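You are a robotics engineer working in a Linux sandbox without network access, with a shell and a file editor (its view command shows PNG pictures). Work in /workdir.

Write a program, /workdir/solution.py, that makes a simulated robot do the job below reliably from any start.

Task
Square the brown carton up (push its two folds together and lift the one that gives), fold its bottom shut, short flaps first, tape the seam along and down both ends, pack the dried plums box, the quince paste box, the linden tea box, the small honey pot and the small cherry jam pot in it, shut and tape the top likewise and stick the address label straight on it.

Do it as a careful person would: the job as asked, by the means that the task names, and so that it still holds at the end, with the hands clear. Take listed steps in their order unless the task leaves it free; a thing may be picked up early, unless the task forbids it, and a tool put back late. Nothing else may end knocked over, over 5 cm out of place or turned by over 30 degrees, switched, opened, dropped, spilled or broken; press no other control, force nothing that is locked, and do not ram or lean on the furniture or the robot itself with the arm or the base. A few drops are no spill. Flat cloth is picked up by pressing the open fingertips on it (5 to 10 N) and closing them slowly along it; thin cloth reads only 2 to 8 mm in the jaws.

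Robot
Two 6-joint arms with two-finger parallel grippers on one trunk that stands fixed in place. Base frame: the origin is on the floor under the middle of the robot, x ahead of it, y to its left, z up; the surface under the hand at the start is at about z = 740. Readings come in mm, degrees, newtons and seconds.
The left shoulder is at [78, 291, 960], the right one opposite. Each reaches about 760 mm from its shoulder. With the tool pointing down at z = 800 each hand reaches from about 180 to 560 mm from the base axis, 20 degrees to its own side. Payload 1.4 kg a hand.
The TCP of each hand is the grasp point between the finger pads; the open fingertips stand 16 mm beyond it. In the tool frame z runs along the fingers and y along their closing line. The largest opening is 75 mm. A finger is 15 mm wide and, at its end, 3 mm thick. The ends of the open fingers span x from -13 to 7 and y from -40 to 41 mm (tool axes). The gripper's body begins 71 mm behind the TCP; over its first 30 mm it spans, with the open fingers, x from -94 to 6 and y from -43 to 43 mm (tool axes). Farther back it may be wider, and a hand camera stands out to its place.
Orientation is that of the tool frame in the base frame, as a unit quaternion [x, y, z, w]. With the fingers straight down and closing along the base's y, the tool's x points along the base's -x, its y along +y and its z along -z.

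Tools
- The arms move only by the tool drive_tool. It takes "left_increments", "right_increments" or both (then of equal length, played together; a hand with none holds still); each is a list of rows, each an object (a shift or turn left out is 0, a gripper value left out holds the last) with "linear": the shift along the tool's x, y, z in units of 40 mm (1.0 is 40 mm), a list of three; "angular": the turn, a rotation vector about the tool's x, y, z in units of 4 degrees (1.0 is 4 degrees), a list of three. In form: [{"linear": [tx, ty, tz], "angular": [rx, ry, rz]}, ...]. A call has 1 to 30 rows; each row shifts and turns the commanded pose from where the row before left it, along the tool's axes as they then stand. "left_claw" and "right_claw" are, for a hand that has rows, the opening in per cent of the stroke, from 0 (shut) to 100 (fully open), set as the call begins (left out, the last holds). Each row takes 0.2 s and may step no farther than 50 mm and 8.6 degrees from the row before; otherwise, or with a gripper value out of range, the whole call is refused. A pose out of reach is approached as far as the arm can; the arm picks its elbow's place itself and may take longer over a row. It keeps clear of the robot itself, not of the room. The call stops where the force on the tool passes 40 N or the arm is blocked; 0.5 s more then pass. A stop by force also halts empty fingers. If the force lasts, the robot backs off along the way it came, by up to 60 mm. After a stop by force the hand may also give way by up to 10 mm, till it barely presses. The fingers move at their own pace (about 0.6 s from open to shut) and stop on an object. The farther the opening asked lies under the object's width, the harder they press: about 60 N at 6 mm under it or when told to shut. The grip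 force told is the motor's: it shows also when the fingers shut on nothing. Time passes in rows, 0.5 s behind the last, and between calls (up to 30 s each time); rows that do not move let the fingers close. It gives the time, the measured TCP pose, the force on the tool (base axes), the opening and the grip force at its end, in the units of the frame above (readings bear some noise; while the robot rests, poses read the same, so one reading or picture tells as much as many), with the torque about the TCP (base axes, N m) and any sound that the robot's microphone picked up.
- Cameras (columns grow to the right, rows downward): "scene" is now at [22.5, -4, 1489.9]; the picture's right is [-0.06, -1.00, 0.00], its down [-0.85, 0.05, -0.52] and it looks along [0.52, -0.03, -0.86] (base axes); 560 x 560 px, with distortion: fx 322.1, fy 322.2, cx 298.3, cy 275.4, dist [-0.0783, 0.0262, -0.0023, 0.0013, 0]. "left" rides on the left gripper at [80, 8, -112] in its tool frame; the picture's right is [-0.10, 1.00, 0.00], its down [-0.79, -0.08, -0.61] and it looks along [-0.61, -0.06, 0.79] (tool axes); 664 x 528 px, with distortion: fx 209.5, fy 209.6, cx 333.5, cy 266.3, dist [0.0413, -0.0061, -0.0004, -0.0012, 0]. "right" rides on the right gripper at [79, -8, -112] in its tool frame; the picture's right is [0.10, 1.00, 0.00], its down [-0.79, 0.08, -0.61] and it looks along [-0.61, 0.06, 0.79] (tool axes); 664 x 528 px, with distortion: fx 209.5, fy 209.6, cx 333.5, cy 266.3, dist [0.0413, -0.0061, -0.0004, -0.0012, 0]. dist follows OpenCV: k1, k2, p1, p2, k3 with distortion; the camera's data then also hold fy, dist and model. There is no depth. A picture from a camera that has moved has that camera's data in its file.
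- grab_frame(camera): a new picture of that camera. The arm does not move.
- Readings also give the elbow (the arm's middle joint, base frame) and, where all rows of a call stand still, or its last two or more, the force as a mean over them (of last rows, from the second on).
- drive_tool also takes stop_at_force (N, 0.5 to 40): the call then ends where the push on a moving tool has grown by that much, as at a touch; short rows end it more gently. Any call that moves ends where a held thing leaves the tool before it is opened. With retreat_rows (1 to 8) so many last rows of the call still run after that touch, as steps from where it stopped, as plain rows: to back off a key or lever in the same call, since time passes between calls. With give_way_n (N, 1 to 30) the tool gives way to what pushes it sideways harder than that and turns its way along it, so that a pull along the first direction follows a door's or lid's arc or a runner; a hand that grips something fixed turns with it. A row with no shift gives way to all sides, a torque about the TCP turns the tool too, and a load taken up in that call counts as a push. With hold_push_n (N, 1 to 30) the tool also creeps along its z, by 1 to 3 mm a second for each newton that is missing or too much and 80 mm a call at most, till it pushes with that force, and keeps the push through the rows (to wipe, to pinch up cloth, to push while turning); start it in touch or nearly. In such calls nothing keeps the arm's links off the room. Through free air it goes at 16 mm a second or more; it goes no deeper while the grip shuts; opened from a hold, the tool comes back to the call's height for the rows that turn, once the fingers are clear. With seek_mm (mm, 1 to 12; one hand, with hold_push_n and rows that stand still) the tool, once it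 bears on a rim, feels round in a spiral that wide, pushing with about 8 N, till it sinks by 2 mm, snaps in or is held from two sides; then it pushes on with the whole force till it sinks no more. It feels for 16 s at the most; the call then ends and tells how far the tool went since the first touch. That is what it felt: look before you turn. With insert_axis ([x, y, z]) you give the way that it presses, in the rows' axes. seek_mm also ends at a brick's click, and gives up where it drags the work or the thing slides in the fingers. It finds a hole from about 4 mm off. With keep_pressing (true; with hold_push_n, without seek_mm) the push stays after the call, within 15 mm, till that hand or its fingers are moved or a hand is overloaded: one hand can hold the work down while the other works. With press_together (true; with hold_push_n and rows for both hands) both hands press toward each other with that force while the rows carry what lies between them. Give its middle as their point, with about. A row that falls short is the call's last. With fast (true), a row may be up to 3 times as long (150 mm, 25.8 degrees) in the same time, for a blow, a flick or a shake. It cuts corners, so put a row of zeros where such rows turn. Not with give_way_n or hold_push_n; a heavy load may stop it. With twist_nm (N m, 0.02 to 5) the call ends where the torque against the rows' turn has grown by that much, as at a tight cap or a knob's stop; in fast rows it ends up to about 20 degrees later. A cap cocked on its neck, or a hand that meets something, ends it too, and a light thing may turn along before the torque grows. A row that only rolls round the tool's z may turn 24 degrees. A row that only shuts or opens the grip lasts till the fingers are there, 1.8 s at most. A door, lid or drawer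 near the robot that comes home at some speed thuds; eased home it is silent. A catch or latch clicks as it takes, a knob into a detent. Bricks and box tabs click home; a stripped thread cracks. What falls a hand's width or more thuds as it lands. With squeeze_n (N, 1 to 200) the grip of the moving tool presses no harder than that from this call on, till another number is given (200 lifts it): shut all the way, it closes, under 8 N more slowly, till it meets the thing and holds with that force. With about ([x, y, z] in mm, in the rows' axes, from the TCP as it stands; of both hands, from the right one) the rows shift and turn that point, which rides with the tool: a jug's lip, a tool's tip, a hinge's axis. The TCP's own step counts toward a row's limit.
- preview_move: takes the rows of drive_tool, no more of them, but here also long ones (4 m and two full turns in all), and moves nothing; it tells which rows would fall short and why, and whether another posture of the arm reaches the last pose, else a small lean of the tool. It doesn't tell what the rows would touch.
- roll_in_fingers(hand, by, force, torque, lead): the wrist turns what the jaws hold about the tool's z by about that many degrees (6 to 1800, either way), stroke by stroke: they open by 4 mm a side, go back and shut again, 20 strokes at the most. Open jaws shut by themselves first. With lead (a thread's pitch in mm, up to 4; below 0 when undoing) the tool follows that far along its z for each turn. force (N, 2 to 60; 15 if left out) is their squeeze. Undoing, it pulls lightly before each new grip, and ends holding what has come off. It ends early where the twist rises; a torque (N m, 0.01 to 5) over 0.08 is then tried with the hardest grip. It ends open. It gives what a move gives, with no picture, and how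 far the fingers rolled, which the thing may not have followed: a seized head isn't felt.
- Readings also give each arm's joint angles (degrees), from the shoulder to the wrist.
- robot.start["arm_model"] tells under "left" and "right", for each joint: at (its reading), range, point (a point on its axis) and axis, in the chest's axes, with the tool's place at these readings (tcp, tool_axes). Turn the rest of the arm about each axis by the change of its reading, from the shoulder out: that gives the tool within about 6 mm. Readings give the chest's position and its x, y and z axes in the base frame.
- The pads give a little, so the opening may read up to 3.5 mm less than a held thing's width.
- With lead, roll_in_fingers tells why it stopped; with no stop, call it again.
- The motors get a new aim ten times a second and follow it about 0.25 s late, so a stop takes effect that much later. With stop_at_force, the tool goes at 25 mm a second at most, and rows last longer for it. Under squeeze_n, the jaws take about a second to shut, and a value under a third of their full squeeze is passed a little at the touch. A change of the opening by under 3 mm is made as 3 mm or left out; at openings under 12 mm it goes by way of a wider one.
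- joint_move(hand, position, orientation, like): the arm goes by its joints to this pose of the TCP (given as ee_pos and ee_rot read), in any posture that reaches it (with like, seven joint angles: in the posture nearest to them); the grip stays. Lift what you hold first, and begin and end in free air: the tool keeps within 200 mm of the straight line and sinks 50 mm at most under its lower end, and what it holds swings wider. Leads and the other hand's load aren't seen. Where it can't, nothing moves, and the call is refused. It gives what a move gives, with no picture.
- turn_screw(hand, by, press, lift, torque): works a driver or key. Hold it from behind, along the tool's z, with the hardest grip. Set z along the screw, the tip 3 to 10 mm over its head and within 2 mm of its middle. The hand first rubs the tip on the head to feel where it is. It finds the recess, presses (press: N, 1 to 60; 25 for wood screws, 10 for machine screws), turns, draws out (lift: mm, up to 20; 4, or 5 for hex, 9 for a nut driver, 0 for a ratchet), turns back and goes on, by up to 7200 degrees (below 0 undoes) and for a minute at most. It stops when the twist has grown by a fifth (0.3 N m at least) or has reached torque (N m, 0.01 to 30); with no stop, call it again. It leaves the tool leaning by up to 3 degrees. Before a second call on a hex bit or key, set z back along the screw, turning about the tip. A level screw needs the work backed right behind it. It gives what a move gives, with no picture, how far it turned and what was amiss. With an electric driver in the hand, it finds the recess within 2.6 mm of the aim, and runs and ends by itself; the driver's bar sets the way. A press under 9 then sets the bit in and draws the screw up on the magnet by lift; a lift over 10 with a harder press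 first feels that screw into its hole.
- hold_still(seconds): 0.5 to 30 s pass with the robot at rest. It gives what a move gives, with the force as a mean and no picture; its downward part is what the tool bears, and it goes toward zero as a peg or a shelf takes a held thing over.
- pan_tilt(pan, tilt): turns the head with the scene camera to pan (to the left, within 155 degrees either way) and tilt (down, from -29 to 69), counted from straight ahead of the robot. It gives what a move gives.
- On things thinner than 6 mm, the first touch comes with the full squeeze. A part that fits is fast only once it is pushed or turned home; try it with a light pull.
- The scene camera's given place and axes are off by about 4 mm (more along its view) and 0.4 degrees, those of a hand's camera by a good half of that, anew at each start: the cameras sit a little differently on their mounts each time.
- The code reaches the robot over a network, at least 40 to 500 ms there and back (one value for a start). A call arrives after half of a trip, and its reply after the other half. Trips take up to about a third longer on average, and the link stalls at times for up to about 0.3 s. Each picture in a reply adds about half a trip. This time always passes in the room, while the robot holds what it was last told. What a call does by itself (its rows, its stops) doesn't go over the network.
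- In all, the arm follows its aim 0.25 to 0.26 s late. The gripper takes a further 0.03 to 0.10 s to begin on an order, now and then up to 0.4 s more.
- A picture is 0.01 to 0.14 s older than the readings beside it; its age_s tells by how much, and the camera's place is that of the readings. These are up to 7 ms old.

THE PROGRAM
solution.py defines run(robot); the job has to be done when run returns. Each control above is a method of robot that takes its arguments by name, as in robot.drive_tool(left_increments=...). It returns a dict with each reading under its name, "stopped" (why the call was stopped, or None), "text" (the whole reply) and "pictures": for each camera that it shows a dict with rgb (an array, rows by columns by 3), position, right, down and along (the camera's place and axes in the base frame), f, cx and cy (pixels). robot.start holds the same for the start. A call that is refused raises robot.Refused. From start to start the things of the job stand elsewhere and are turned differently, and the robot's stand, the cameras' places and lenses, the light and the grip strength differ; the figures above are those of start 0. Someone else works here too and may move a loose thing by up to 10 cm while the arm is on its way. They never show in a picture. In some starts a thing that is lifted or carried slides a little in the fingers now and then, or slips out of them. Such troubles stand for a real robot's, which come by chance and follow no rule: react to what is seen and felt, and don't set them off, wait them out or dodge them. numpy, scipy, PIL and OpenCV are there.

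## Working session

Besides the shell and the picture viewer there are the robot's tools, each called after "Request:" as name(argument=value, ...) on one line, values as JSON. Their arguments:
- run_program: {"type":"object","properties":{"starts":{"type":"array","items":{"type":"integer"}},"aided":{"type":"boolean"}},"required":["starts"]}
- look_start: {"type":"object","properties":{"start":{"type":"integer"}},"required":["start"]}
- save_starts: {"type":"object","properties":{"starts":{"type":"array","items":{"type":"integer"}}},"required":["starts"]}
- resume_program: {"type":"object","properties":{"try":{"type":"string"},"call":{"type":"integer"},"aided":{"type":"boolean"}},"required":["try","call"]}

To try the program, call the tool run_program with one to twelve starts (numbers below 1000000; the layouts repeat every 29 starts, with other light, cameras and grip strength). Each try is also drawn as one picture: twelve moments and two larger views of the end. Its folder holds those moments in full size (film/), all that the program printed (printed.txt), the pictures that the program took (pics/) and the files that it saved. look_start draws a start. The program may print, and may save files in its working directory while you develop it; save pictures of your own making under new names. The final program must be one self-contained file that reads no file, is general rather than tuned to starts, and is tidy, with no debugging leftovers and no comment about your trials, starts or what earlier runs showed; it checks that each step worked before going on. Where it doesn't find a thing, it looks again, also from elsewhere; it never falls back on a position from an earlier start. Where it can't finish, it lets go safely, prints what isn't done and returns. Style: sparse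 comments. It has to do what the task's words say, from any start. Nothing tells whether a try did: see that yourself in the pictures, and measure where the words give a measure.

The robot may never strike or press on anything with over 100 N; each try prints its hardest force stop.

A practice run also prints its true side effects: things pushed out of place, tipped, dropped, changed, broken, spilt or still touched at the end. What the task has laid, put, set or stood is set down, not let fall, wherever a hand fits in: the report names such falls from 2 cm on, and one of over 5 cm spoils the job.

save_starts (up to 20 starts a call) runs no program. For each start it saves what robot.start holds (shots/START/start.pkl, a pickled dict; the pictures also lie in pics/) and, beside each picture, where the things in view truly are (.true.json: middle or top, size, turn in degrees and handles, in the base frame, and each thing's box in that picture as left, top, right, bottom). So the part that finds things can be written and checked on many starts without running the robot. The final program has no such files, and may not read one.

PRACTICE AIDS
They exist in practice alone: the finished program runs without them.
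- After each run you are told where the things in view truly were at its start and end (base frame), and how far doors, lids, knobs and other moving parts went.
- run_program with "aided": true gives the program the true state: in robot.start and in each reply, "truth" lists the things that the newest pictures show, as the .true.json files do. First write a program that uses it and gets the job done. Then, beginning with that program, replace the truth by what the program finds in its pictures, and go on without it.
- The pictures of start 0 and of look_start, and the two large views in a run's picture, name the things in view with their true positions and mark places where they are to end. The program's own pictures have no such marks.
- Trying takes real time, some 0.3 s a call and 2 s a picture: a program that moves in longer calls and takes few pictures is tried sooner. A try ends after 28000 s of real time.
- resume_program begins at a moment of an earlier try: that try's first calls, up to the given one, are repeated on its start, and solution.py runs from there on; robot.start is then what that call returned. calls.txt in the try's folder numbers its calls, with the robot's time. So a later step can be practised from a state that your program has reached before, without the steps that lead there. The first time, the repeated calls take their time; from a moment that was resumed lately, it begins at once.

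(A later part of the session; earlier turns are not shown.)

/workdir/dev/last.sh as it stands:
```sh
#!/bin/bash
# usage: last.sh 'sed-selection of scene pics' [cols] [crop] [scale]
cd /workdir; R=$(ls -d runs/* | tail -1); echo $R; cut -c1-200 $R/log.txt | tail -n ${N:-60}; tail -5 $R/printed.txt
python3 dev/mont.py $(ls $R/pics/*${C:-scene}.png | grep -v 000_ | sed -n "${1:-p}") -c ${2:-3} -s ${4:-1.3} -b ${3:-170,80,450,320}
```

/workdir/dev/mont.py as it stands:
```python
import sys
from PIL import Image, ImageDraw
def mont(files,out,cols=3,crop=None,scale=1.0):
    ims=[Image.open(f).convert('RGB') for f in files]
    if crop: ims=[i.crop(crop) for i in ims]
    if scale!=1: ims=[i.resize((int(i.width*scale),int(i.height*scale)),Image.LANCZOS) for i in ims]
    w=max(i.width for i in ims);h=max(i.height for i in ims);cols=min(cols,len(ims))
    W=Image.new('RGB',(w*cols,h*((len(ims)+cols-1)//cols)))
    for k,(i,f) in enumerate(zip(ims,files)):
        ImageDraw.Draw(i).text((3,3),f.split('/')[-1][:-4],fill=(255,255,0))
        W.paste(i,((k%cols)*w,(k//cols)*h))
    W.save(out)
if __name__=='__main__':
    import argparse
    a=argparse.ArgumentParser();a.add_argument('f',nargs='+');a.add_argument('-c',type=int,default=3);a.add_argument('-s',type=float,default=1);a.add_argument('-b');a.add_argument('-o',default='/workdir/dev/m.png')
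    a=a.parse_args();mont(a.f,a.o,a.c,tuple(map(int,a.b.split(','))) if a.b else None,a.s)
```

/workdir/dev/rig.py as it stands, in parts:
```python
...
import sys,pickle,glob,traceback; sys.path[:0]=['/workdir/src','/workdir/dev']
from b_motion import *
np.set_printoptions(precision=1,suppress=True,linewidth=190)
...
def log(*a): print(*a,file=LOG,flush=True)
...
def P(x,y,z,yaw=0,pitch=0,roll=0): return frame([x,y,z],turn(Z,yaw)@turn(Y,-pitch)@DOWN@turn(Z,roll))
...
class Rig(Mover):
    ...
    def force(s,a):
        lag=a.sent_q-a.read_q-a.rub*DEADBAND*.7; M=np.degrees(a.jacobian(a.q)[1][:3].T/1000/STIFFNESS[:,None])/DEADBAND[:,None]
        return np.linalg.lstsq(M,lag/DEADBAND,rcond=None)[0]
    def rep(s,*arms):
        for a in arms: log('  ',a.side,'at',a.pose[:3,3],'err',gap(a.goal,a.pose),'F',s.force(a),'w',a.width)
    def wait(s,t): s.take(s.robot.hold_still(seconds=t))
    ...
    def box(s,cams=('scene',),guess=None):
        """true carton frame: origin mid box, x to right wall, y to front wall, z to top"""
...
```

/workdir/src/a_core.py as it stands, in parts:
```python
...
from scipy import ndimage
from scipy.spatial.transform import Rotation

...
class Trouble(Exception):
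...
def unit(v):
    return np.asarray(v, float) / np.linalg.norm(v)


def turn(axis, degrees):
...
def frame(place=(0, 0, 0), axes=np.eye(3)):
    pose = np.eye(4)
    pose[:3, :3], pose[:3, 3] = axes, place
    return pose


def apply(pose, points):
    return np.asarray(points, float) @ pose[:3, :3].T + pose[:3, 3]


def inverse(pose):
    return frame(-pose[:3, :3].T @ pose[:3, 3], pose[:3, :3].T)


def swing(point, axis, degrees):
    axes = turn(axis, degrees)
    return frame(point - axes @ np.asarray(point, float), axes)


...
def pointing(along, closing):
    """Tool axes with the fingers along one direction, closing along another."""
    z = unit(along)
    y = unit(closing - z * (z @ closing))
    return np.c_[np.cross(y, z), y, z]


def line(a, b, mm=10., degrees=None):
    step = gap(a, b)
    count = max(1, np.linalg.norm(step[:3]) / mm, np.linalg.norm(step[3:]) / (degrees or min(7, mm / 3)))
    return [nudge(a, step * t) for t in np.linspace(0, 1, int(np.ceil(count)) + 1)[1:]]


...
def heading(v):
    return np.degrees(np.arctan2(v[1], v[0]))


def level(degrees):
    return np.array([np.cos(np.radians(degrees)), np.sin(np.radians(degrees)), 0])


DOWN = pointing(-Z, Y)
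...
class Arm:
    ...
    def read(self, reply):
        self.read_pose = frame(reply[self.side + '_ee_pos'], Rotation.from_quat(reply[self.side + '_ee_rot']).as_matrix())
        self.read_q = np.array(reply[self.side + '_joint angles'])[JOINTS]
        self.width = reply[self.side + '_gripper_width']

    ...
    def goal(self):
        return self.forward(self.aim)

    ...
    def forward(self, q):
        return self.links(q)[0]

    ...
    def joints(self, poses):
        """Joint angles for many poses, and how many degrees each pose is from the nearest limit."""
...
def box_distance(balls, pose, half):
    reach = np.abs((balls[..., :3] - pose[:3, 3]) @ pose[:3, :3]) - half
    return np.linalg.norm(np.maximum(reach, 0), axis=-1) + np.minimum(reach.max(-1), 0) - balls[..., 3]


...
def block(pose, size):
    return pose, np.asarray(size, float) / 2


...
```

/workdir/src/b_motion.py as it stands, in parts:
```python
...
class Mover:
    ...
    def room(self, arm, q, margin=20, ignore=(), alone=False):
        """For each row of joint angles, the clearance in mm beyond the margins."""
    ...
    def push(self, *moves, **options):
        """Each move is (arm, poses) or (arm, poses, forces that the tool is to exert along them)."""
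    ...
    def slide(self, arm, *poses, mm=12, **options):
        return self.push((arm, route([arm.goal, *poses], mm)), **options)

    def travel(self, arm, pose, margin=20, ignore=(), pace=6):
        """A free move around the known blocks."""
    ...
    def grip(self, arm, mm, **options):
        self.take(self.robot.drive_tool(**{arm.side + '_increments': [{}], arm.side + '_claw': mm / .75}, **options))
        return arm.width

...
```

```bash
cd /workdir; dev/last.sh '3,6p' 4 180,40,480,340 1.0
```

```text
runs/034_start12
resumed /workdir/runs/033_start12/state.pkl
#0 t=166 BOX a=92.6 [421.9   8.9 818.9] x [  -9. -100.   -0.] z [100.  -9.  -0.] res 0.6 
right grip 74.5
#1 t=191 BOX a=92.6 [422.1   8.9 818.9] x [  -9. -100.   -0.] z [100.  -9.   0.] res 0.6 
   right at [346.1  -2.5 909.8] err [ 0.3  1.4  5.2  0.6 -0.9 -0.1] F [ 1.4  0.4 -1.7] w 2.6
#2 t=194 BOX a=90.4 [426.2  11.3 819.9] x [-13. -99.   0.] z [ 99. -13.  -2.] res 0.6 bb=-19
#3 t=198 BOX a=89.2 [422.2 -88.5 884.1] x [ 15. -99.  -0.] z [ 39.   6. -92.] res 0.5 bb=-6
   tcp in box [ 23.7 -81.7 -82.3] [-38.6  10.7  91.6] 2.6 60.0
#4 t=200 BOX a=89.2 [422.  -88.5 884. ] x [ 15. -99.  -0.] z [ 40.   6. -92.] res 0.6 bb=-6
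   tcp in box [ 23.5 -82.  -82.2] [-38.5  11.1  91.6] 2.6 60.5
#5 t=202 BOX a=89.2 [422.  -88.7 884. ] x [ 15. -99.   0.] z [ 40.   6. -92.] res 0.7 bb=-6
   tcp in box [ 23.5 -81.9 -82.2] [-38.8  11.   91.5] 2.6 60.2
#6 t=204 BOX a=89.2 [422.  -88.8 884. ] x [ 15. -99.   0.] z [ 40.   6. -92.] res 0.7 bb=-6
   tcp in box [ 23.6 -81.9 -82.2] [-38.8  11.   91.5] 2.6 59.9
#7 t=206 BOX a=89.2 [422.  -88.9 884. ] x [ 15. -99.   0.] z [ 40.   6. -92.] res 0.7 bb=-6
   tcp in box [ 23.5 -81.8 -82.2] [-38.8  11.2  91.5] 2.6 59.7
#8 t=208 BOX a=89.2 [422.  -89.2 884. ] x [ 15. -99.   0.] z [ 40.   6. -92.] res 0.7 bb=-6
   tcp in box [ 23.1 -81.9 -82.2] [-38.9  11.3  91.4] 2.6 59.6
#9 t=210 BOX a=89.2 [421.9 -89.2 884. ] x [ 15. -99.   0.] z [ 40.   6. -92.] res 0.7 bb=-6
   tcp in box [ 23.2 -82.  -82.2] [-38.8  11.2  91.5] 2.6 60.0
```

View /workdir/dev/m.png

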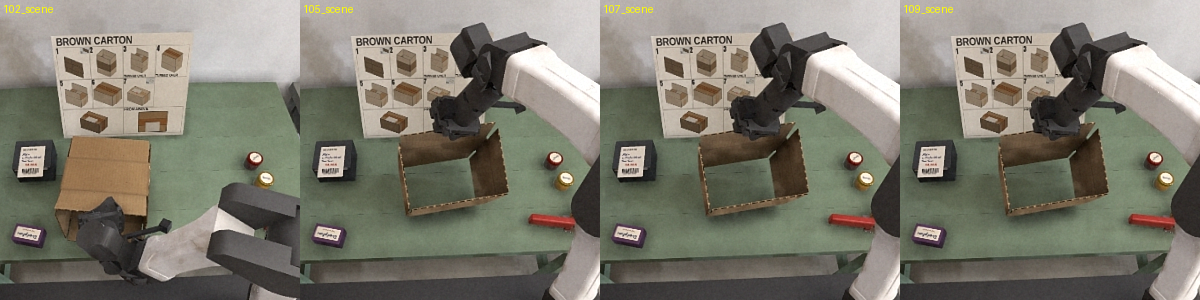

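```bash
cd /workdir
cat > src/c_stroke.py <<'E'
from b_motion import *


# ---------------------------------------------------------------- choosing how to hold the tool

TIP = np.array([-1., 0, 15])


def attitudes():
    leans = [(0, 0)] + [(lean, way) for lean in range(12, 85, 12) for way in np.arange(0, 360, 360 / round(lean / 2.6))]
    return np.array([turn(level(way), lean) @ DOWN @ turn(Z, roll) for lean, way in leans for roll in range(0, 360, 15)])


ATTITUDES = attitudes()


def place_tool(axes, points, point=TIP):
    poses = np.tile(np.eye(4), (len(axes), 1, 1))
    poses[:, :3, :3], poses[:, :3, 3] = axes, points - axes @ point
    return poses


def stroke_room(mover, arm, poses, blocks, point=TIP, ignore=('carton',)):
    """How good each pose is for touching something at a point of the tool: clearance in mm, capped."""
    q, reach = arm.joints(poses)
    score = np.full(len(poses), -99.)
    good = np.flatnonzero(reach > 2)
    if len(good):
        balls = arm.balls(q[good])
        away = np.linalg.norm(balls[0, :, :3] - apply(poses[good[0]], point), axis=1)
        excused = np.clip(16 - away / 5, 0, None) + 99 * (away < 10)
        near = np.min([(box_distance(balls, *b) + excused).min(-1) for b in blocks], 0)
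        far = mover.room(arm, q[good], 0, ignore, alone=True)
        score[good] = np.minimum.reduce([near, far + 10, reach[good] * 2.5, np.full(len(good), 22)])
    return q, score


def plan_stroke(mover, arm, keys, point=TIP, ignore=('carton',)):
    """Tool axes for each key (a place for the point, and the blocks about it), turning as little as it can."""
    layers, total = [], None
    for place, blocks in keys:
        q, score = stroke_room(mover, arm, place_tool(ATTITUDES, place, point), blocks, point, ignore)
        best = np.argsort(-score + np.abs(q - [0, 30, 90, 20, 90, 0]) @ [0, .01, .01, .02, .03, .01])[:500]
        best = best[score[best] > -99]
        if not len(best):
            raise Trouble('the %s hand cannot reach a place' % arm.side)
        q, cost = q[best], (22 - score[best]) ** 2 / 10
        back = None
        if layers:
            change = np.linalg.norm((q[:, None] - layers[-1][1]) * [1, 1, 1, 1, 1, .6], axis=-1)
            steps = total + (change / 15) ** 2
            back, cost = steps.argmin(1), cost + steps.min(1)
        layers.append((best, q, back, score[best]))
        total = cost
    pick, axes, scores = total.argmin(), [], []
    for best, _, back, score in layers[::-1]:
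        axes.insert(0, ATTITUDES[best[pick]])
        scores.insert(0, score[pick])
        pick = None if back is None else back[pick]
    return np.array(axes), np.array(scores)


def blend(axes, marks, values):
    return Slerp(marks, Rotation.from_matrix(axes))(np.clip(values, marks[0], marks[-1])).as_matrix()


# ---------------------------------------------------------------- the standing carton

HALF = np.array([111.7, 76.5, 50.5])      # to the middle of the card; x runs along the seam
FLAP, CARD = 75.5, 3.5
SHORT_FLAPS, LONG_FLAPS = ((1, 0), (-1, 0)), ((0, 1), (0, -1))


def flap_frame(box, flap, angle, end=1):
    """At the hinge: x along it, y out of the flap's outer face, z toward its free edge."""
    out = np.array([*flap, 0.])
    hinge = out * HALF + Z * end * (HALF[2] - CARD * abs(flap[0]))
    c, s = np.cos(np.radians(angle)), np.sin(np.radians(angle))
    y, z = out * c + Z * end * s, Z * end * c - out * s
    return box @ frame(hinge, np.c_[np.cross(y, z), y, z])


def panels(box, angles):
    """The walls and the upper flaps as blocks."""
    blocks = []
    for flap in SHORT_FLAPS + LONG_FLAPS:
        width = 2 * HALF[abs(flap[0])]
        blocks.append(block(flap_frame(box, flap, 0) @ frame([0, 0, -88]), [width + CARD, CARD, 176]))
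        blocks.append(block(flap_frame(box, flap, angles[flap]) @ frame([0, 0, FLAP / 2]), [width - 9, CARD, FLAP]))
    return blocks


def half_space(point, away):
    """A big block that fills the side of a plane that the direction points to."""
    return block(frame(point + unit(away) * 1000, pointing(away, np.cross(away, Z))), [4000, 4000, 2000])
E
sed -i 's/from scipy.spatial.transform import Rotation/from scipy.spatial.transform import Rotation, Slerp/' src/a_core.py
sed -i 's/^from b_motion import \*/from c_stroke import */' dev/rig.py
cat >> dev/rig.py <<'E'
def uframe(B):
    """standing carton: x along the seam toward the left, z up"""
    x=B[:3,0]*np.sign(B[1,0]); return frame(B[:3,3],turn(Z,heading(x)))
def describe(R): z=R[:,2]; return '(lean %.0f to %.0f, x to %.0f)'%(np.degrees(np.arccos(-z[2])),heading(z),heading(R[:,0]))
E
cat > solution.py <<'E'
import sys; sys.path.insert(0,'/workdir/dev')
from rig import *
def run(robot):
    b=Rig(robot); L,R=b.left,b.right
    B=b.box(); H=inverse(B)@R.goal
    B1=frame([-92,10,0])@swing(B[:3,3],Z,12)@B
    b.slide(R,frame([0,0,12])@B@H,frame([0,0,12])@B1@H,frame([0,0,-3])@B1@H,mm=8); B=b.box(guess=B1); H=inverse(B)@R.goal
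    edge=apply(B,[0,76.5,126]); hinge=np.array([0,-76.5,-50.5]); rest=np.degrees(np.arccos(-B[2,2])); log(rest)
    ax=-B[:3,0]
    b.push((R,[swing(edge,ax,rest*t)@B@swing(hinge,X,(rest-4)*t)@H for t in np.linspace(0,1,12)[1:]])); b.rep(R); b.box(guess=swing(edge,ax,rest)@B)
    b.grip(R,30); b.box()
    b.slide(R,R.goal@frame([0,0,-65])); b.box(); b.travel(R,P(330,-350,1020,10,30)); b.box(); b.wait(.5)
E
tail -3 runs/034_start12/calls.txt; python3 dev/dry.py 34 $(grep hold_still runs/034_start12/calls.txt | tail -1 | cut -d' ' -f1) 2>&1 | tail -8
```

```text
90 210.0 s grab_frame
91 211.5 s hold_still
92 211.8 s grab_frame
dry ok
```

Request:
resume_program(try="034_start12", call=91, aided=true)

```text
start 12: the program ran to its end; ended at 235 s after 16 calls; force stops 0; side effects: none; picture: runs/035_start12/film.png
truly, at the start (base frame, mm): brown carton middle [440.0, 25.0, 742.0], turned -90.0 degrees; dried plums box middle [327.0, 244.0, 758.0], turned 77.0 degrees; brown carton inside top [395.0, 25.0, 818.0], turned -90.0 degrees; quince paste box middle [357.0, 420.0, 754.0], turned -6.0 degrees; linden tea box middle [530.0, 435.0, 760.0], turned -176.0 degrees; small honey pot middle [483.0, -488.0, 761.0], turned 83.0 degrees; small cherry jam pot middle [563.0, -473.0, 761.0], turned 130.0 degrees; address label middle [550.0, 240.0, 815.0], turned -90.0 degrees; red tape gun middle [456.0, -341.0, 769.0], turned 2.0 degrees; brown carton left bottom flap middle [355.0, 60.0, 748.0], turned to 0.0 degrees (shut 90.0, open 0.0); brown carton front bottom flap middle [351.0, 25.0, 742.0], turned to 0.0 degrees (shut 90.0, open 0.0); brown carton left wall middle [440.0, 60.0, 748.0], turned to 2.0 degrees (shut 90.0, open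 0.0); brown carton right bottom flap middle [355.0, -160.0, 744.0], turned to -0.0 degrees (shut 90.0, open 0.0); brown carton left top flap middle [525.0, 60.0, 748.0], turned to 0.0 degrees (shut 90.0, open 0.0); brown carton back bottom flap middle [351.0, -125.0, 751.0], turned to 0.0 degrees (shut 90.0, open 0.0); label feeder middle [576.0, 240.0, 777.0], turned -90.0 degrees
truly, at the end (base frame, mm): brown carton middle [275.0, -108.0, 866.0], turned -76.0 degrees; dried plums box middle [327.0, 244.0, 758.0], turned 77.0 degrees; brown carton inside top [349.0, -89.0, 911.0], turned -76.0 degrees; quince paste box middle [357.0, 420.0, 754.0], turned -6.0 degrees; linden tea box middle [530.0, 435.0, 760.0], turned -176.0 degrees; small honey pot middle [483.0, -488.0, 761.0], turned 83.0 degrees; small cherry jam pot middle [563.0, -473.0, 761.0], turned 130.0 degrees; address label middle [550.0, 240.0, 815.0], turned -90.0 degrees; brown carton right bottom flap middle [377.0, -198.0, 951.0], turned to -0.0 degrees (shut 90.0, open 0.0); brown carton right wall middle [377.0, -197.0, 866.0], turned to 89.6 degrees (shut 90.0, open 0.0); brown carton front bottom flap middle [275.0, -107.0, 955.0], turned to 0.7 degrees (shut 90.0, open 0.0); brown carton right top flap middle [377.0, -198.0, 782.0], turned to -0.0 degrees (shut 90.0, open 0.0); red tape gun middle [345.0, -501.0, 769.0], turned -99.0 degrees; brown carton back bottom flap middle [423.0, -71.0, 955.0], turned to 0.5 degrees (shut 90.0, open 0.0); brown carton left bottom flap middle [322.0, 19.0, 951.0], turned to 0.0 degrees (shut 90.0, open 0.0); brown carton back wall middle [424.0, -71.0, 866.0], turned to 90.4 degrees (shut 90.0, open 0.0)
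truly, parts that move: brown carton left bottom flap turns from 90 (shut) to 0 (open) degrees: 0 at the start, 0 to 0 on the way, 0 at the end; brown carton front bottom flap turns from 90 (shut) to 0 (open) degrees: 0 at the start, 0 to 0.7 on the way, 0.7 at the end; brown carton left wall turns from 90 (shut) to 0 (open) degrees: 2 at the start, 2 to 92.6 on the way, 91.6 at the end; brown carton right bottom flap turns from 90 (shut) to 0 (open) degrees: -0 at the start, -0 to -0 on the way, -0 at the end; brown carton left top flap turns from 90 (shut) to 0 (open) degrees: 0 at the start, 0 to 1.3 on the way, 1.3 at the end; brown carton back bottom flap turns from 90 (shut) to 0 (open) degrees: 0 at the start, -18.7 to 12.2 on the way, 0.5 at the end; brown carton right wall turns from 90 (shut) to 0 (open) degrees: 92.6 at the start, 89.1 to 92.6 on the way, 89.6 at the end; brown carton right top flap turns from 90 (shut) to 0 (open) degrees: -0 at the start, -0 to -0 on the way, -0 at the end
```

```bash
cd /workdir; dev/last.sh '2,$p' 5 200,60,440,330 1.0; tail -2 $(ls -d runs/* | tail -1)/calls.txt
```

```text
runs/035_start12
resumed /workdir/runs/034_start12/state.pkl
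#0 t=212 BOX a=89.2 [421.9 -89.2 884. ] x [ 15. -99.   0.] z [ 40.   6. -92.] res 0.7 bb=-6
#1 t=217 BOX a=91.5 [323.9 -87.  883. ] x [ 36. -93.  -0.] z [ 33.  13. -94.] res 0.5 bb=-4
20.450631507253053
   right at [441.2 -59.7 949.6] err [ 4.6  3.8  7.2  3.4 -1.5  0.1] F [-1.4 -0.3 -2.1] w 2.6
#2 t=221 BOX a=92.4 [368.1 -69.9 866.1] x [ 36. -93.   0.] z [   0.    0. -100.] res 0.5 bb=12
right grip 29.6
#3 t=223 BOX a=91.6 [353.7 -74.5 866.1] x [ 38. -92.  -0.] z [   0.    0. -100.] res 0.6 
#4 t=226 BOX a=91.6 [353.7 -74.5 866.1] x [ 38. -92.  -0.] z [   0.    0. -100.] res 0.6 
#5 t=233 BOX a=89.6 [349.3 -89.  866.1] x [ 25. -97.   0.] z [   0.   -0. -100.] res 0.5 
106 232.9 s grab_frame
107 234.5 s hold_still
```

View /workdir/dev/m.png

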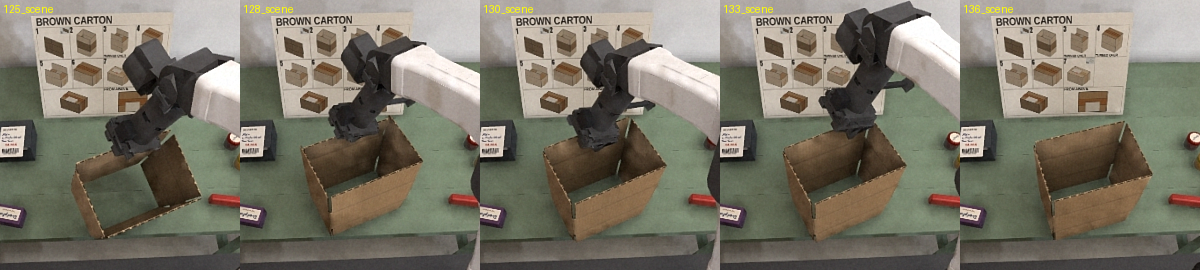

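```bash
cd /workdir
cat >> dev/rig.py <<'E'
def flap_plan(b,arm,U,flap,marks,angles,pair=None,radius=55,along=0,wall=None):
    keys=[]
    for m in marks:
        an={**angles,flap:m}
        if pair: an[pair]=m
        keys.append((apply(flap_frame(U,flap,m),[along,4,radius]),panels(U,an)+([wall] if wall else [])))
    axes,sc=plan_stroke(b,arm,keys)
    (print if b.dry else log)(arm.side,flap,sc,*[describe(R) for R in axes])
    def path(A,out=0,N=0):
        F=[flap_frame(U,flap,a) for a in A]
        return arm,place_tool(blend(axes,marks,A),np.array([apply(f,[along,4+out,radius]) for f in F])),np.array([-f[:3,1] for f in F])*np.reshape(N,(-1,1))
    return path
E
cat > solution.py <<'E'
import sys; sys.path.insert(0,'/workdir/dev')
from rig import *
def run(robot):
    b=Rig(robot); L,R=b.left,b.right
    U=uframe(b.box()); an={f:0 for f in SHORT_FLAPS+LONG_FLAPS}
    b.grip(L,0); b.grip(R,0); marks=[0,30,60,90,115,135]; x=U[:3,0]
    ps=[flap_plan(b,a,U,(s,0),marks,an,(-s,0),wall=half_space(U[:3,3],-s*x)) for a,s in((L,1),(R,-1))]
    for p in ps: a,T,_=p([0],30); b.travel(a,T[0])
    b.push(*[(p([0])[0],line(p([0],30)[1][0],p([0],0)[1][0],6)) for p in ps]); b.box()
    for A in(np.arange(3,46,3),np.arange(48,91,3),np.arange(93,136,3)):
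        b.push(*[p(A,0,np.interp(A,[0,45],[.5,2])) for p in ps]); b.box(); b.rep(L,R)
    b.push(*[p([135]*3,0,5) for p in ps]); b.box(); b.rep(L,R)
    b.push(*[p(np.arange(135,59,-5),5,0) for p in ps]); b.box()
    b.push(*[(a,line(a.goal,frame([0,0,50])@a.goal)) for a in(L,R)]); b.box(); b.wait(5); b.box(); b.wait(.5)
E
time python3 dev/dry.py 35 107 2>&1 | tail -8
```

```text
left (1, 0) [18.6 22.  21.7 18.9 14.4 11.9] (lean 48 to -70, x to -163) (lean 48 to -70, x to -174) (lean 48 to -70, x to 161) (lean 36 to -64, x to 139) (lean 36 to -64, x to 121) (lean 24 to -70, x to 121)
right (-1, 0) [18.5 22.  21.6 19.1 14.5 10.7] (lean 48 to 90, x to -170) (lean 48 to 90, x to -159) (lean 48 to 90, x to -146) (lean 36 to 90, x to -108) (lean 36 to 90, x to -90) (lean 24 to 90, x to -90)
WARN line 13 arms 13
dry ok
real	0m2.860s
user	0m2.741s
sys	0m0.219s
```

Request:
resume_program(try="035_start12", call=107, aided=true)

```text
start 12: the program ran to its end; ended at 284 s after 31 calls; force stops 0; side effects: none; picture: runs/036_start12/film.png
truly, at the start (base frame, mm): brown carton middle [440.0, 25.0, 742.0], turned -90.0 degrees; dried plums box middle [327.0, 244.0, 758.0], turned 77.0 degrees; brown carton inside top [395.0, 25.0, 818.0], turned -90.0 degrees; quince paste box middle [357.0, 420.0, 754.0], turned -6.0 degrees; linden tea box middle [530.0, 435.0, 760.0], turned -176.0 degrees; small honey pot middle [483.0, -488.0, 761.0], turned 83.0 degrees; small cherry jam pot middle [563.0, -473.0, 761.0], turned 130.0 degrees; address label middle [550.0, 240.0, 815.0], turned -90.0 degrees; red tape gun middle [456.0, -341.0, 769.0], turned 2.0 degrees; brown carton left bottom flap middle [355.0, 60.0, 748.0], turned to 0.0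 degrees (shut 90.0, open 0.0); brown carton front bottom flap middle [351.0, 25.0, 742.0], turned to 0.0 degrees (shut 90.0, open 0.0); brown carton left wall middle [440.0, 60.0, 748.0], turned to 2.0 degrees (shut 90.0, open 0.0); brown carton right bottom flap middle [355.0, -160.0, 744.0], turned to -0.0 degrees (shut 90.0, open 0.0); brown carton left top flap middle [525.0, 60.0, 748.0], turned to 0.0 degrees (shut 90.0, open 0.0); brown carton back bottom flap middle [351.0, -125.0, 751.0], turned to 0.0 degrees (shut 90.0, open 0.0); label feeder middle [576.0, 240.0, 777.0], turned -90.0 degrees
truly, at the end (base frame, mm): brown carton middle [276.0, -110.0, 866.0], turned -76.0 degrees; dried plums box middle [327.0, 244.0, 758.0], turned 77.0 degrees; brown carton inside top [351.0, -91.0, 911.0], turned -76.0 degrees; quince paste box middle [357.0, 420.0, 754.0], turned -6.0 degrees; linden tea box middle [530.0, 435.0, 760.0], turned -176.0 degrees; small honey pot middle [483.0, -488.0, 761.0], turned 83.0 degrees; small cherry jam pot middle [563.0, -473.0, 761.0], turned 130.0 degrees; address label middle [550.0, 240.0, 815.0], turned -90.0 degrees; brown carton right bottom flap middle [370.0, -163.0, 918.0], turned to 83.1 degrees (shut 90.0, open 0.0); brown carton left bottom flap middle [332.0, -20.0, 919.0], turned to 80.7 degrees (shut 90.0, open 0.0); brown carton front bottom flap middle [277.0, -110.0, 955.0], turned to 0.7 degrees (shut 90.0, open 0.0); brown carton back bottom flap middle [425.0, -74.0, 955.0], turned to 0.5 degrees (shut 90.0, open 0.0); brown carton right wall middle [379.0, -200.0, 866.0], turned to 89.3 degrees (shut 90.0, open 0.0); brown carton left wall middle [323.0, 17.0, 866.0], turned to 89.3 degrees (shut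 90.0, open 0.0); brown carton back wall middle [426.0, -73.0, 866.0], turned to 90.7 degrees (shut 90.0, open 0.0); brown carton right top flap middle [379.0, -200.0, 782.0], turned to -0.0 degrees (shut 90.0, open 0.0)
truly, parts that move: brown carton left bottom flap turns from 90 (shut) to 0 (open) degrees: 0 at the start, 0 to 144.5 on the way, 80.7 at the end; brown carton front bottom flap turns from 90 (shut) to 0 (open) degrees: 0 at the start, 0 to 0.7 on the way, 0.7 at the end; brown carton left wall turns from 90 (shut) to 0 (open) degrees: 2 at the start, 2 to 92.4 on the way, 89.3 at the end; brown carton right bottom flap turns from 90 (shut) to 0 (open) degrees: -0 at the start, -0 to 144.4 on the way, 83.1 at the end; brown carton left top flap turns from 90 (shut) to 0 (open) degrees: 0 at the start, 0 to 1.3 on the way, 1.3 at the end; brown carton back bottom flap turns from 90 (shut) to 0 (open) degrees: 0 at the start, -6.4 to 12.2 on the way, 0.5 at the end; brown carton back wall turns from 90 (shut) to 0 (open) degrees: 90.8 at the start, 87.6 to 90.9 on the way, 90.7 at the end; brown carton right wall turns from 90 (shut) to 0 (open) degrees: 89.2 at the start, 89.1 to 92.4 on the way, 89.3 at the end
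```

```bash
cd /workdir; dev/last.sh '2,$p' 4 170,70,470,340 1.0; tail -2 $(ls -d runs/* | tail -1)/calls.txt
```

```text
runs/036_start12
resumed /workdir/runs/035_start12/state.pkl
#0 t=234 BOX a=89.6 [349.3 -89.  866.1] x [ 25. -97.   0.] z [   0.   -0. -100.] res 0.5 
left grip 0.0
right grip 0.0
left (1, 0) [18.6 22.  21.7 18.9 14.4 11.9] (lean 48 to -70, x to -163) (lean 48 to -70, x to -174) (lean 48 to -70, x to 161) (lean 36 to -64, x to 139) (lean 36 to -64, x to 121) (lean 24 to -70, x 
right (-1, 0) [18.5 22.  21.6 19.1 14.5 10.7] (lean 48 to 90, x to -170) (lean 48 to 90, x to -159) (lean 48 to 90, x to -146) (lean 36 to 90, x to -108) (lean 36 to 90, x to -90) (lean 24 to 90, x to
#1 t=249 BOX a=89.6 [349.3 -89.  866.1] x [ 25. -97.   0.] z [   0.   -0. -100.] res 0.5 
#2 t=254 BOX a=89.3 [349.8 -91.1 866.1] x [ 25. -97.   0.] z [   0.   -0. -100.] res 0.6 lb=34 rb=34
   left at [330.7   1.9 961.1] err [ 4.7  7.1 -3.3  0.7  1.   1.6] F [ 1.  -7.7 -6.6] w 0.0
   right at [ 374.4 -185.3  956.6] err [  7.1 -11.4  -7.9  -0.1  -1.2  -0.5] F [-1.9  8.2 -6.9] w 0.0
#3 t=259 BOX a=89.3 [350.8 -90.7 866.1] x [ 25. -97.   0.] z [   0.   -0. -100.] res 0.7 lb=86 rb=94
   left at [335.5 -22.7 931.2] err [ 4.6  2.9  2.5 -0.3  0.6  1. ] F [ 0.5 -3.8 -7.8] w 0.0
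   right at [ 367.9 -162.4  924.5] err [ 4.8 -8.9 -4.3 -0.4 -0.7 -0.8] F [-1.   4.2 -7.4] w 0.0
#4 t=264 BOX a=89.3 [350.8 -90.7 866.1] x [ 25. -97.   0.] z [   0.   -0. -100.] res 0.7 lb=127 rb=138
   left at [340.3 -21.5 897.4] err [10.8 -6.8  7.  -2.4 -1.1  0.8] F [-1.3  0.8 -5.2] w 0.0
   right at [ 362.3 -163.1  884.4] err [-4.3  0.7 -6.   1.5  1.3  0.5] F [-0.2 -1.5 -1.7] w 0.0
#5 t=267 BOX a=89.3 [350.7 -90.7 866.3] x [ 25. -97.  -0.] z [   0.    0. -100.] res 0.7 lb=144 rb=144
   left at [335.7 -10.  887.3] err [ 6.1  4.8 -3.1  1.1  0.3  0.7] F [-1.6  1.6 -5.4] w 0.0
   right at [ 362.9 -168.8  880.9] err [-3.8 -5.  -9.5 -0.6  1.3  0. ] F [-0.1 -2.9 -0.6] w 0.0
WARN line 13 arms 13
#6 t=273 BOX a=89.3 [350.8 -90.7 866.1] x [ 25. -97.   0.] z [   0.   -0. -100.] res 0.7 lb=81 rb=83
#7 t=276 BOX a=89.3 [350.8 -90.7 866.1] x [ 25. -97.   0.] z [   0.   -0. -100.] res 0.7 lb=81 rb=83
#8 t=282 BOX a=89.3 [350.8 -90.7 866.1] x [ 25. -97.   0.] z [   0.   -0. -100.] res 0.7 lb=81 rb=83
137 282.4 s grab_frame
138 284.0 s hold_still
```

View /workdir/dev/m.png

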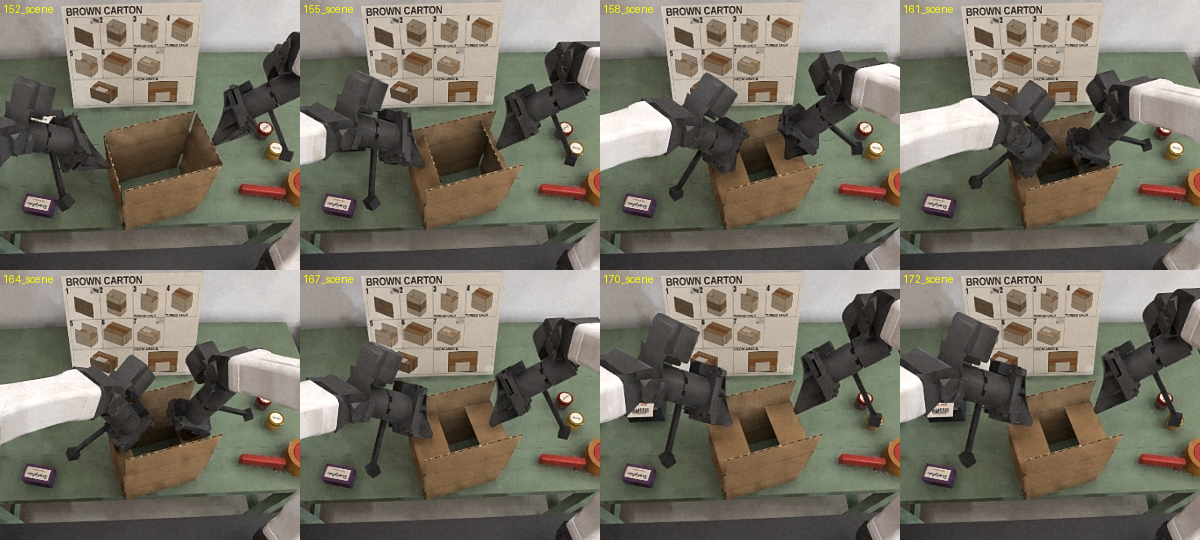

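```bash
cd /workdir
cat > solution.py <<'E'
import sys; sys.path.insert(0,'/workdir/dev')
from rig import *
def run(robot):
    b=Rig(robot); L,R=b.left,b.right
    U=uframe(b.box()); an={**{f:82 for f in SHORT_FLAPS},**{f:0 for f in LONG_FLAPS}}
    marks=[0,30,60,90]; x,y=U[:3,0],U[:3,1]; k=1
    ps=[flap_plan(b,a,U,(0,s*k),marks,an,(0,-s*k),radius=50,wall=half_space(U[:3,3]+s*unit(x+k*y)*8,-s*unit(x+k*y))) for a,s in((L,1),(R,-1))]
    b.blocks['carton']=[block(U,[227,157,253])]
    for p in ps: a,T,_=p([0],30); b.travel(a,T[0])
    b.push(*[(p([0])[0],line(p([0],30)[1][0],p([0],0)[1][0],6)) for p in ps]); b.box()
    for A in(np.arange(2,21,2),np.arange(23,46,3),np.arange(48,91,3)):
        b.push(*[p(A,0,np.interp(A,[0,20,45],[1,6,8])) for p in ps]); b.box(); b.rep(L,R)
    b.push(*[p([90]*3,0,12) for p in ps]); b.box(); b.rep(L,R); b.wait(.5)
    b.push(*[p(np.arange(90,9,-5),5,0) for p in ps]); b.box(); b.wait(.5)
E
time python3 dev/dry.py 36 138 2>&1 | tail -8;  sed -i 's/k=1$/k=-1/' solution.py; python3 dev/dry.py 36 138 2>&1 | tail -8
```

```text
left (0, 1) [19.2 22.  21.5 17.8] (lean 60 to -4, x to 63) (lean 60 to -4, x to 72) (lean 48 to -10, x to 66) (lean 36 to -13, x to 63)
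TROUBLE the right hand cannot reach a place [('solution.py', 7), ('rig.py', 114), ('c_stroke.py', 46)]
left (0, -1) [17.1 18.3 19.4 16.8] (lean 72 to -116, x to -84) (lean 60 to -113, x to -152) (lean 48 to -110, x to -175) (lean 48 to -110, x to 163)
right (0, 1) [16.8 22.  21.8 16.7] (lean 48 to 10, x to 114) (lean 48 to 10, x to 114) (lean 48 to 10, x to 125) (lean 48 to 10, x to 125)
TROUBLE the left hand cannot reach a pose [('solution.py', 9), ('b_motion.py', 97)]
row 0 of 1 q [22.2 71.6 29.5 89.5 18.3 89.6] at [464.  -50.6 972.2]
real	0m1.336s
user	0m1.313s
sys	0m0.109s
```

```bash
cd /workdir; python3 - <<'E'
s=open('src/c_stroke.py').read()
old=s[s.index("def half_space"):]
s=s.replace(old,'''def screen(point, normal, thick=16):
    """An upright partition that keeps two hands apart."""
    return block(frame(point + Z * 200, turn(Z, heading(normal))), [thick, 420, 600])
''')
open('src/c_stroke.py','w').write(s)
E
cat > solution.py <<'E'
import sys; sys.path.insert(0,'/workdir/dev')
from rig import *
def run(robot):
    b=Rig(robot); L,R=b.left,b.right
    U=uframe(b.box()); an={**{f:82 for f in SHORT_FLAPS},**{f:0 for f in LONG_FLAPS}}
    marks=[22,55,90]; x,y=U[:3,0],U[:3,1]; k=1
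    ps=[flap_plan(b,a,U,(0,s*k),marks,an,(0,-s*k),radius=50,wall=screen(U[:3,3],x+k*y*.8)) for a,s in((L,1),(R,-1))]
    b.blocks['carton']=[block(U,[227,157,253])]
    for p in ps: a,T,_=p([0],22); b.travel(a,frame([0,0,30])@T[0]); b.slide(a,T[0])
    b.push(*[(p([0])[0],line(p([0],22)[1][0],p([0],0)[1][0],6)) for p in ps]); b.box()
    for A in(np.arange(2,21,2),np.arange(23,46,3),np.arange(48,91,3)):
        b.push(*[p(A,0,np.interp(A,[0,20,45],[1,6,8])) for p in ps]); b.box(); b.rep(L,R)
    b.push(*[p([90]*3,0,12) for p in ps]); b.box(); b.rep(L,R); b.wait(.5)
    b.push(*[p(np.arange(90,9,-5),5,0) for p in ps]); b.box(); b.wait(.5)
E
time python3 dev/dry.py 36 138 2>&1 | tail -8;  sed -i 's/k=1$/k=-1/' solution.py; python3 dev/dry.py 36 138 2>&1 | tail -8
```

```text
WARN line 9 arms -41
WARN line 10 arms -43
WARN line 12 arms -50
WARN line 12 arms -72
WARN line 12 arms -66
WARN line 13 arms -60
WARN line 14 arms -69
dry ok
left (0, -1) [17.4 19.1 16.8] (lean 60 to -113, x to -152) (lean 48 to -110, x to -175) (lean 48 to -110, x to 163)
right (0, 1) [18.  21.8 19.8] (lean 48 to 30, x to 141) (lean 48 to 30, x to 141) (lean 36 to 39, x to 134)
TROUBLE the left hand cannot reach a pose [('solution.py', 9), ('b_motion.py', 97)]
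row 0 of 1 q [23.8 71.5 13.8 94.3 30.  69. ] at [ 454.7  -53.4 1004.9]
real	0m2.395s
user	0m2.236s
sys	0m0.357s
```

```bash
cd /workdir; python3 - <<'E'
s=open('dev/rig.py').read()
s=s.replace("""    for m in marks:
        an={**angles,flap:m}
        if pair: an[pair]=m
        keys.append((apply(flap_frame(U,flap,m),[along,4,radius]),panels(U,an)+([wall] if wall else [])))""","""    for m in marks:
        an={**angles,flap:m}
        if pair: an[pair]=m
        keys.append((apply(flap_frame(U,flap,m),[along,4+22*(m==0),radius+15*(m==0)]),panels(U,an)+([wall] if wall else [])))""")
open('dev/rig.py','w').write(s)
s=open('src/c_stroke.py').read()
s=s.replace("reach[good] * 2.5","reach[good] * 1.5")
open('src/c_stroke.py','w').write(s)
s=open('solution.py').read()
s=s.replace("marks=[22,55,90]","marks=[0,22,55,90]").replace("b.travel(a,frame([0,0,30])@T[0])","b.travel(a,frame([0,0,15])@T[0],margin=12)")
open('solution.py','w').write(s)
E
python3 dev/dry.py 36 138 2>&1 | tail -8
```

```text
left (0, -1) [22.  16.4 19.1 16.8] (lean 36 to -90, x to -141) (lean 48 to -110, x to -145) (lean 48 to -110, x to -175) (lean 48 to -110, x to 163)
right (0, 1) [22.  18.  21.8 19.8] (lean 48 to 30, x to 141) (lean 48 to 30, x to 141) (lean 48 to 30, x to 141) (lean 36 to 39, x to 134)
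dry ok
```

Request:
resume_program(try="036_start12", call=138, aided=true)

```text
start 12: the program ran to its end; ended at 328 s after 29 calls; force stops 0; side effects: none; picture: runs/037_start12/film.png
truly, at the start (base frame, mm): brown carton middle [440.0, 25.0, 742.0], turned -90.0 degrees; dried plums box middle [327.0, 244.0, 758.0], turned 77.0 degrees; brown carton inside top [395.0, 25.0, 818.0], turned -90.0 degrees; quince paste box middle [357.0, 420.0, 754.0], turned -6.0 degrees; linden tea box middle [530.0, 435.0, 760.0], turned -176.0 degrees; small honey pot middle [483.0, -488.0, 761.0], turned 83.0 degrees; small cherry jam pot middle [563.0, -473.0, 761.0], turned 130.0 degrees; address label middle [550.0, 240.0, 815.0], turned -90.0 degrees; red tape gun middle [456.0, -341.0, 769.0], turned 2.0 degrees; brown carton left bottom flap middle [355.0, 60.0, 748.0], turned to 0.0 degrees (shut 90.0, open 0.0); brown carton front bottom flap middle [351.0, 25.0, 742.0], turned to 0.0 degrees (shut 90.0, open 0.0); brown carton left wall middle [440.0, 60.0, 748.0], turned to 2.0 degrees (shut 90.0, open 0.0); brown carton right bottom flap middle [355.0, -160.0, 744.0], turned to -0.0 degrees (shut 90.0, open 0.0); brown carton left top flap middle [525.0, 60.0, 748.0], turned to 0.0 degrees (shut 90.0, open 0.0); brown carton back bottom flap middle [351.0, -125.0, 751.0], turned to 0.0 degrees (shut 90.0, open 0.0); label feeder middle [576.0, 240.0, 777.0], turned -90.0 degrees
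truly, at the end (base frame, mm): brown carton middle [274.0, -112.0, 866.0], turned -72.0 degrees; dried plums box middle [327.0, 244.0, 758.0], turned 77.0 degrees; brown carton inside top [347.0, -88.0, 911.0], turned -72.0 degrees; quince paste box middle [357.0, 420.0, 754.0], turned -6.0 degrees; linden tea box middle [530.0, 435.0, 760.0], turned -176.0 degrees; small honey pot middle [483.0, -488.0, 761.0], turned 83.0 degrees; small cherry jam pot middle [563.0, -473.0, 761.0], turned 130.0 degrees; address label middle [550.0, 240.0, 815.0], turned -90.0 degrees; brown carton back bottom flap middle [415.0, -69.0, 955.0], turned to 8.7 degrees (shut 90.0, open 0.0); brown carton front bottom flap middle [280.0, -110.0, 955.0], turned to 10.4 degrees (shut 90.0, open 0.0); brown carton back wall middle [421.0, -67.0, 866.0], turned to 91.1 degrees (shut 90.0, open 0.0); brown carton left bottom flap middle [324.0, -19.0, 919.0], turned to 80.7 degrees (shut 90.0, open 0.0); brown carton right bottom flap middle [370.0, -160.0, 918.0], turned to 82.5 degrees (shut 90.0, open 0.0); brown carton left wall middle [313.0, 17.0, 866.0], turned to 88.9 degrees (shut 90.0, open 0.0); brown carton back top flap middle [420.0, -67.0, 778.0], turned to 0.8 degrees (shut 90.0, open 0.0); brown carton front top flap middle [274.0, -112.0, 778.0], turned to 0.1 degrees (shut 90.0, open 0.0)
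truly, parts that move: brown carton left bottom flap turns from 90 (shut) to 0 (open) degrees: 0 at the start, 0 to 144.5 on the way, 80.7 at the end; brown carton front bottom flap turns from 90 (shut) to 0 (open) degrees: 0 at the start, 0 to 23.2 on the way, 10.4 at the end; brown carton left wall turns from 90 (shut) to 0 (open) degrees: 2 at the start, 2 to 90.2 on the way, 88.9 at the end; brown carton right bottom flap turns from 90 (shut) to 0 (open) degrees: -0 at the start, -0 to 144.4 on the way, 82.5 at the end; brown carton left top flap turns from 90 (shut) to 0 (open) degrees: 0 at the start, 0 to 1.3 on the way, 1.3 at the end; brown carton back bottom flap turns from 90 (shut) to 0 (open) degrees: 0 at the start, 0 to 21.2 on the way, 8.7 at the end; brown carton right wall turns from 90 (shut) to 0 (open) degrees: 89.6 at the start, 88.5 to 90.2 on the way, 88.9 at the end; brown carton right top flap turns from 90 (shut) to 0 (open) degrees: -0 at the start, -0 to -0 on the way, -0 at the end
```

```bash
cd /workdir; dev/last.sh '2,$p' 3 170,70,470,340 1.2; grep hold $(ls -d runs/* | tail -1)/calls.txt | tail -2
```

```text
runs/037_start12
resumed /workdir/runs/036_start12/state.pkl
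#0 t=284 BOX a=89.3 [350.8 -90.7 866.1] x [ 25. -97.   0.] z [   0.   -0. -100.] res 0.7 lb=81 rb=83
left (0, -1) [22.  16.4 19.1 16.8] (lean 36 to -90, x to -141) (lean 48 to -110, x to -145) (lean 48 to -110, x to -175) (lean 48 to -110, x to 163)
right (0, 1) [22.  18.  21.8 19.8] (lean 48 to 30, x to 141) (lean 48 to 30, x to 141) (lean 48 to 30, x to 141) (lean 36 to 39, x to 134)
#1 t=303 BOX a=89.3 [350.7 -90.7 866.1] x [ 25. -97.  -0.] z [  -0.   -0. -100.] res 0.7 lb=81 rb=83
#2 t=307 BOX a=88.5 [349.9 -89.8 866.1] x [ 26. -96.  -0.] z [  -0.   -0. -100.] res 0.5 bb=11 fb=7 lb=81 rb=83
   left at [422.7 -64.1 973.8] err [ 7.8  1.  -2.2  0.9 -1.2  0.6] F [-6.  -1.9 -1.2] w 0.0
   right at [ 270.3 -120.1  955.2] err [ -9.1  -8.6 -19.5  -1.3   3.8   0.1] F [ 6.6  4.5 -3.6] w 0.0
#3 t=311 BOX a=89.4 [351.9 -90.9 866.1] x [ 26. -96.  -0.] z [  -0.    0. -100.] res 0.5 bb=21 fb=7 lb=81 rb=84
   left at [417.7 -65.6 966.4] err [20.6  3.8  0.4 -0.5 -2.5  2.3] F [-8.8 -3.9 -7.6] w 0.0
   right at [ 269.4 -122.8  930.6] err [-27.8 -15.9 -34.5  -4.3   8.5   1.6] F [10.8  6.9 -9.6] w 0.0
#4 t=316 BOX a=90.2 [370.  -86.8 864.9] x [ 25. -97.  -0.] z [  -0.   -0. -100.] res 0.5 bb=9 bt=13 fb=22 lb=82 rb=83
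   left at [447.4 -55.5 912.4] err [ 68.1  17.9 -18.4   2.7 -13.3   5.8] F [-9.5 -4.7 -7.4] w 0.0
   right at [ 286.7 -116.3  918.7] err [-30.9 -14.2 -14.   -4.6   4.5   5.6] F [  6.1   6.8 -13.6] w 0.0
#5 t=319 BOX a=90.2 [370.6 -86.7 864.9] x [ 25. -97.  -0.] z [  -0.    0. -100.] res 0.6 bb=9 bt=14 fb=23 lb=82 rb=84
   left at [446.8 -52.5 892.7] err [ 67.4  20.9 -38.    5.4 -13.6   5.5] F [-9.4 -3.4 -7.4] w 0.0
   right at [ 286.6 -116.2  918.3] err [-31.  -14.  -14.4  -4.1   5.4   4.8] F [  6.    7.3 -19.2] w 0.0
#6 t=326 BOX a=88.9 [347.  -88.  866.1] x [ 31. -95.  -0.] z [   0.    0. -100.] res 0.6 bb=9 fb=10 lb=81 rb=82
163 320.4 s hold_still
167 327.6 s hold_still
```

View /workdir/dev/m.png

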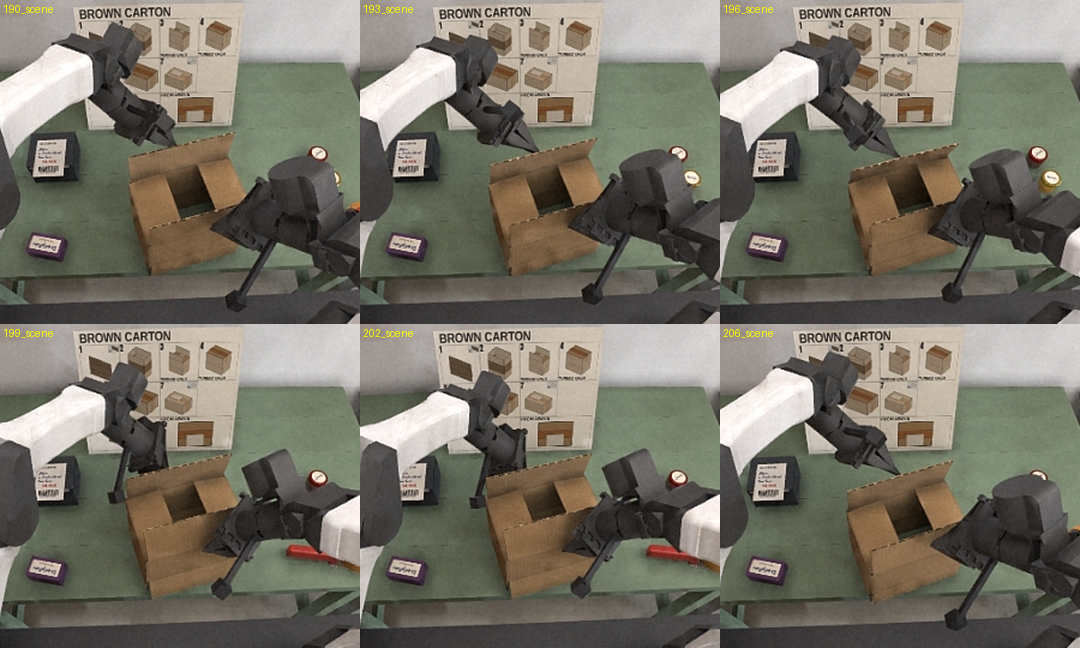

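```bash
cd /workdir
cat > solution.py <<'E'
import sys; sys.path.insert(0,'/workdir/dev')
from rig import *
def run(robot):
    b=Rig(robot); L,R=b.left,b.right
    U=uframe(b.box()); an={**{f:82 for f in SHORT_FLAPS},**{f:0 for f in LONG_FLAPS}}
    marks=[0,22,55,90]; x,y=U[:3,0],U[:3,1]; k=-1
    ps=[flap_plan(b,a,U,(0,s*k),marks,an,(0,-s*k),radius=58,wall=screen(U[:3,3],x+k*y*.8)) for a,s in((L,1),(R,-1))]
    b.blocks['carton']=[block(U,[227,157,253])]
    for p in ps: a,T,_=p([0],22); b.travel(a,frame([0,0,15])@T[0],margin=12); b.slide(a,T[0])
    b.push(*[(p([0])[0],line(p([0],22)[1][0],p([0],0)[1][0],6)) for p in ps]); b.box()
    N=3; a0=0
    for a1 in(6,12,18,24,32,40,50,60,70,80,90,93):
        A=np.linspace(a0,a1,4)[1:]; b.push(*[p(A,0,N) for p in ps],rest=1); b.box(); a0=a1
        e=[apply(inverse(flap_frame(U,(0,s*k),a1)),apply(a.pose,TIP)) for a,s in((L,1),(R,-1))]
        F=[b.force(a)@flap_frame(U,(0,s*k),a1)[:3,:3] for a,s in((L,1),(R,-1))]
        log('    ',a1,'N %.1f'%N,*e,*F)
        N=np.clip(N+.35*(e[0][1]+e[1][1]-8)/2,0,22)
    b.wait(.5)
    b.push(*[p(np.arange(90,9,-5),5,0) for p in ps]); b.box(); b.wait(.5)
E
python3 dev/dry.py 36 138 2>&1 | tail -8
```

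```text
left (0, -1) [22.  16.4 19.1 16.7] (lean 36 to -90, x to -141) (lean 48 to -110, x to -145) (lean 48 to -110, x to -175) (lean 48 to -110, x to 163)
right (0, 1) [22.  18.3 21.1 17. ] (lean 48 to 30, x to 130) (lean 48 to 30, x to 130) (lean 48 to 30, x to 130) (lean 48 to 30, x to 130)
WARN line 19 arms 30
dry ok
```

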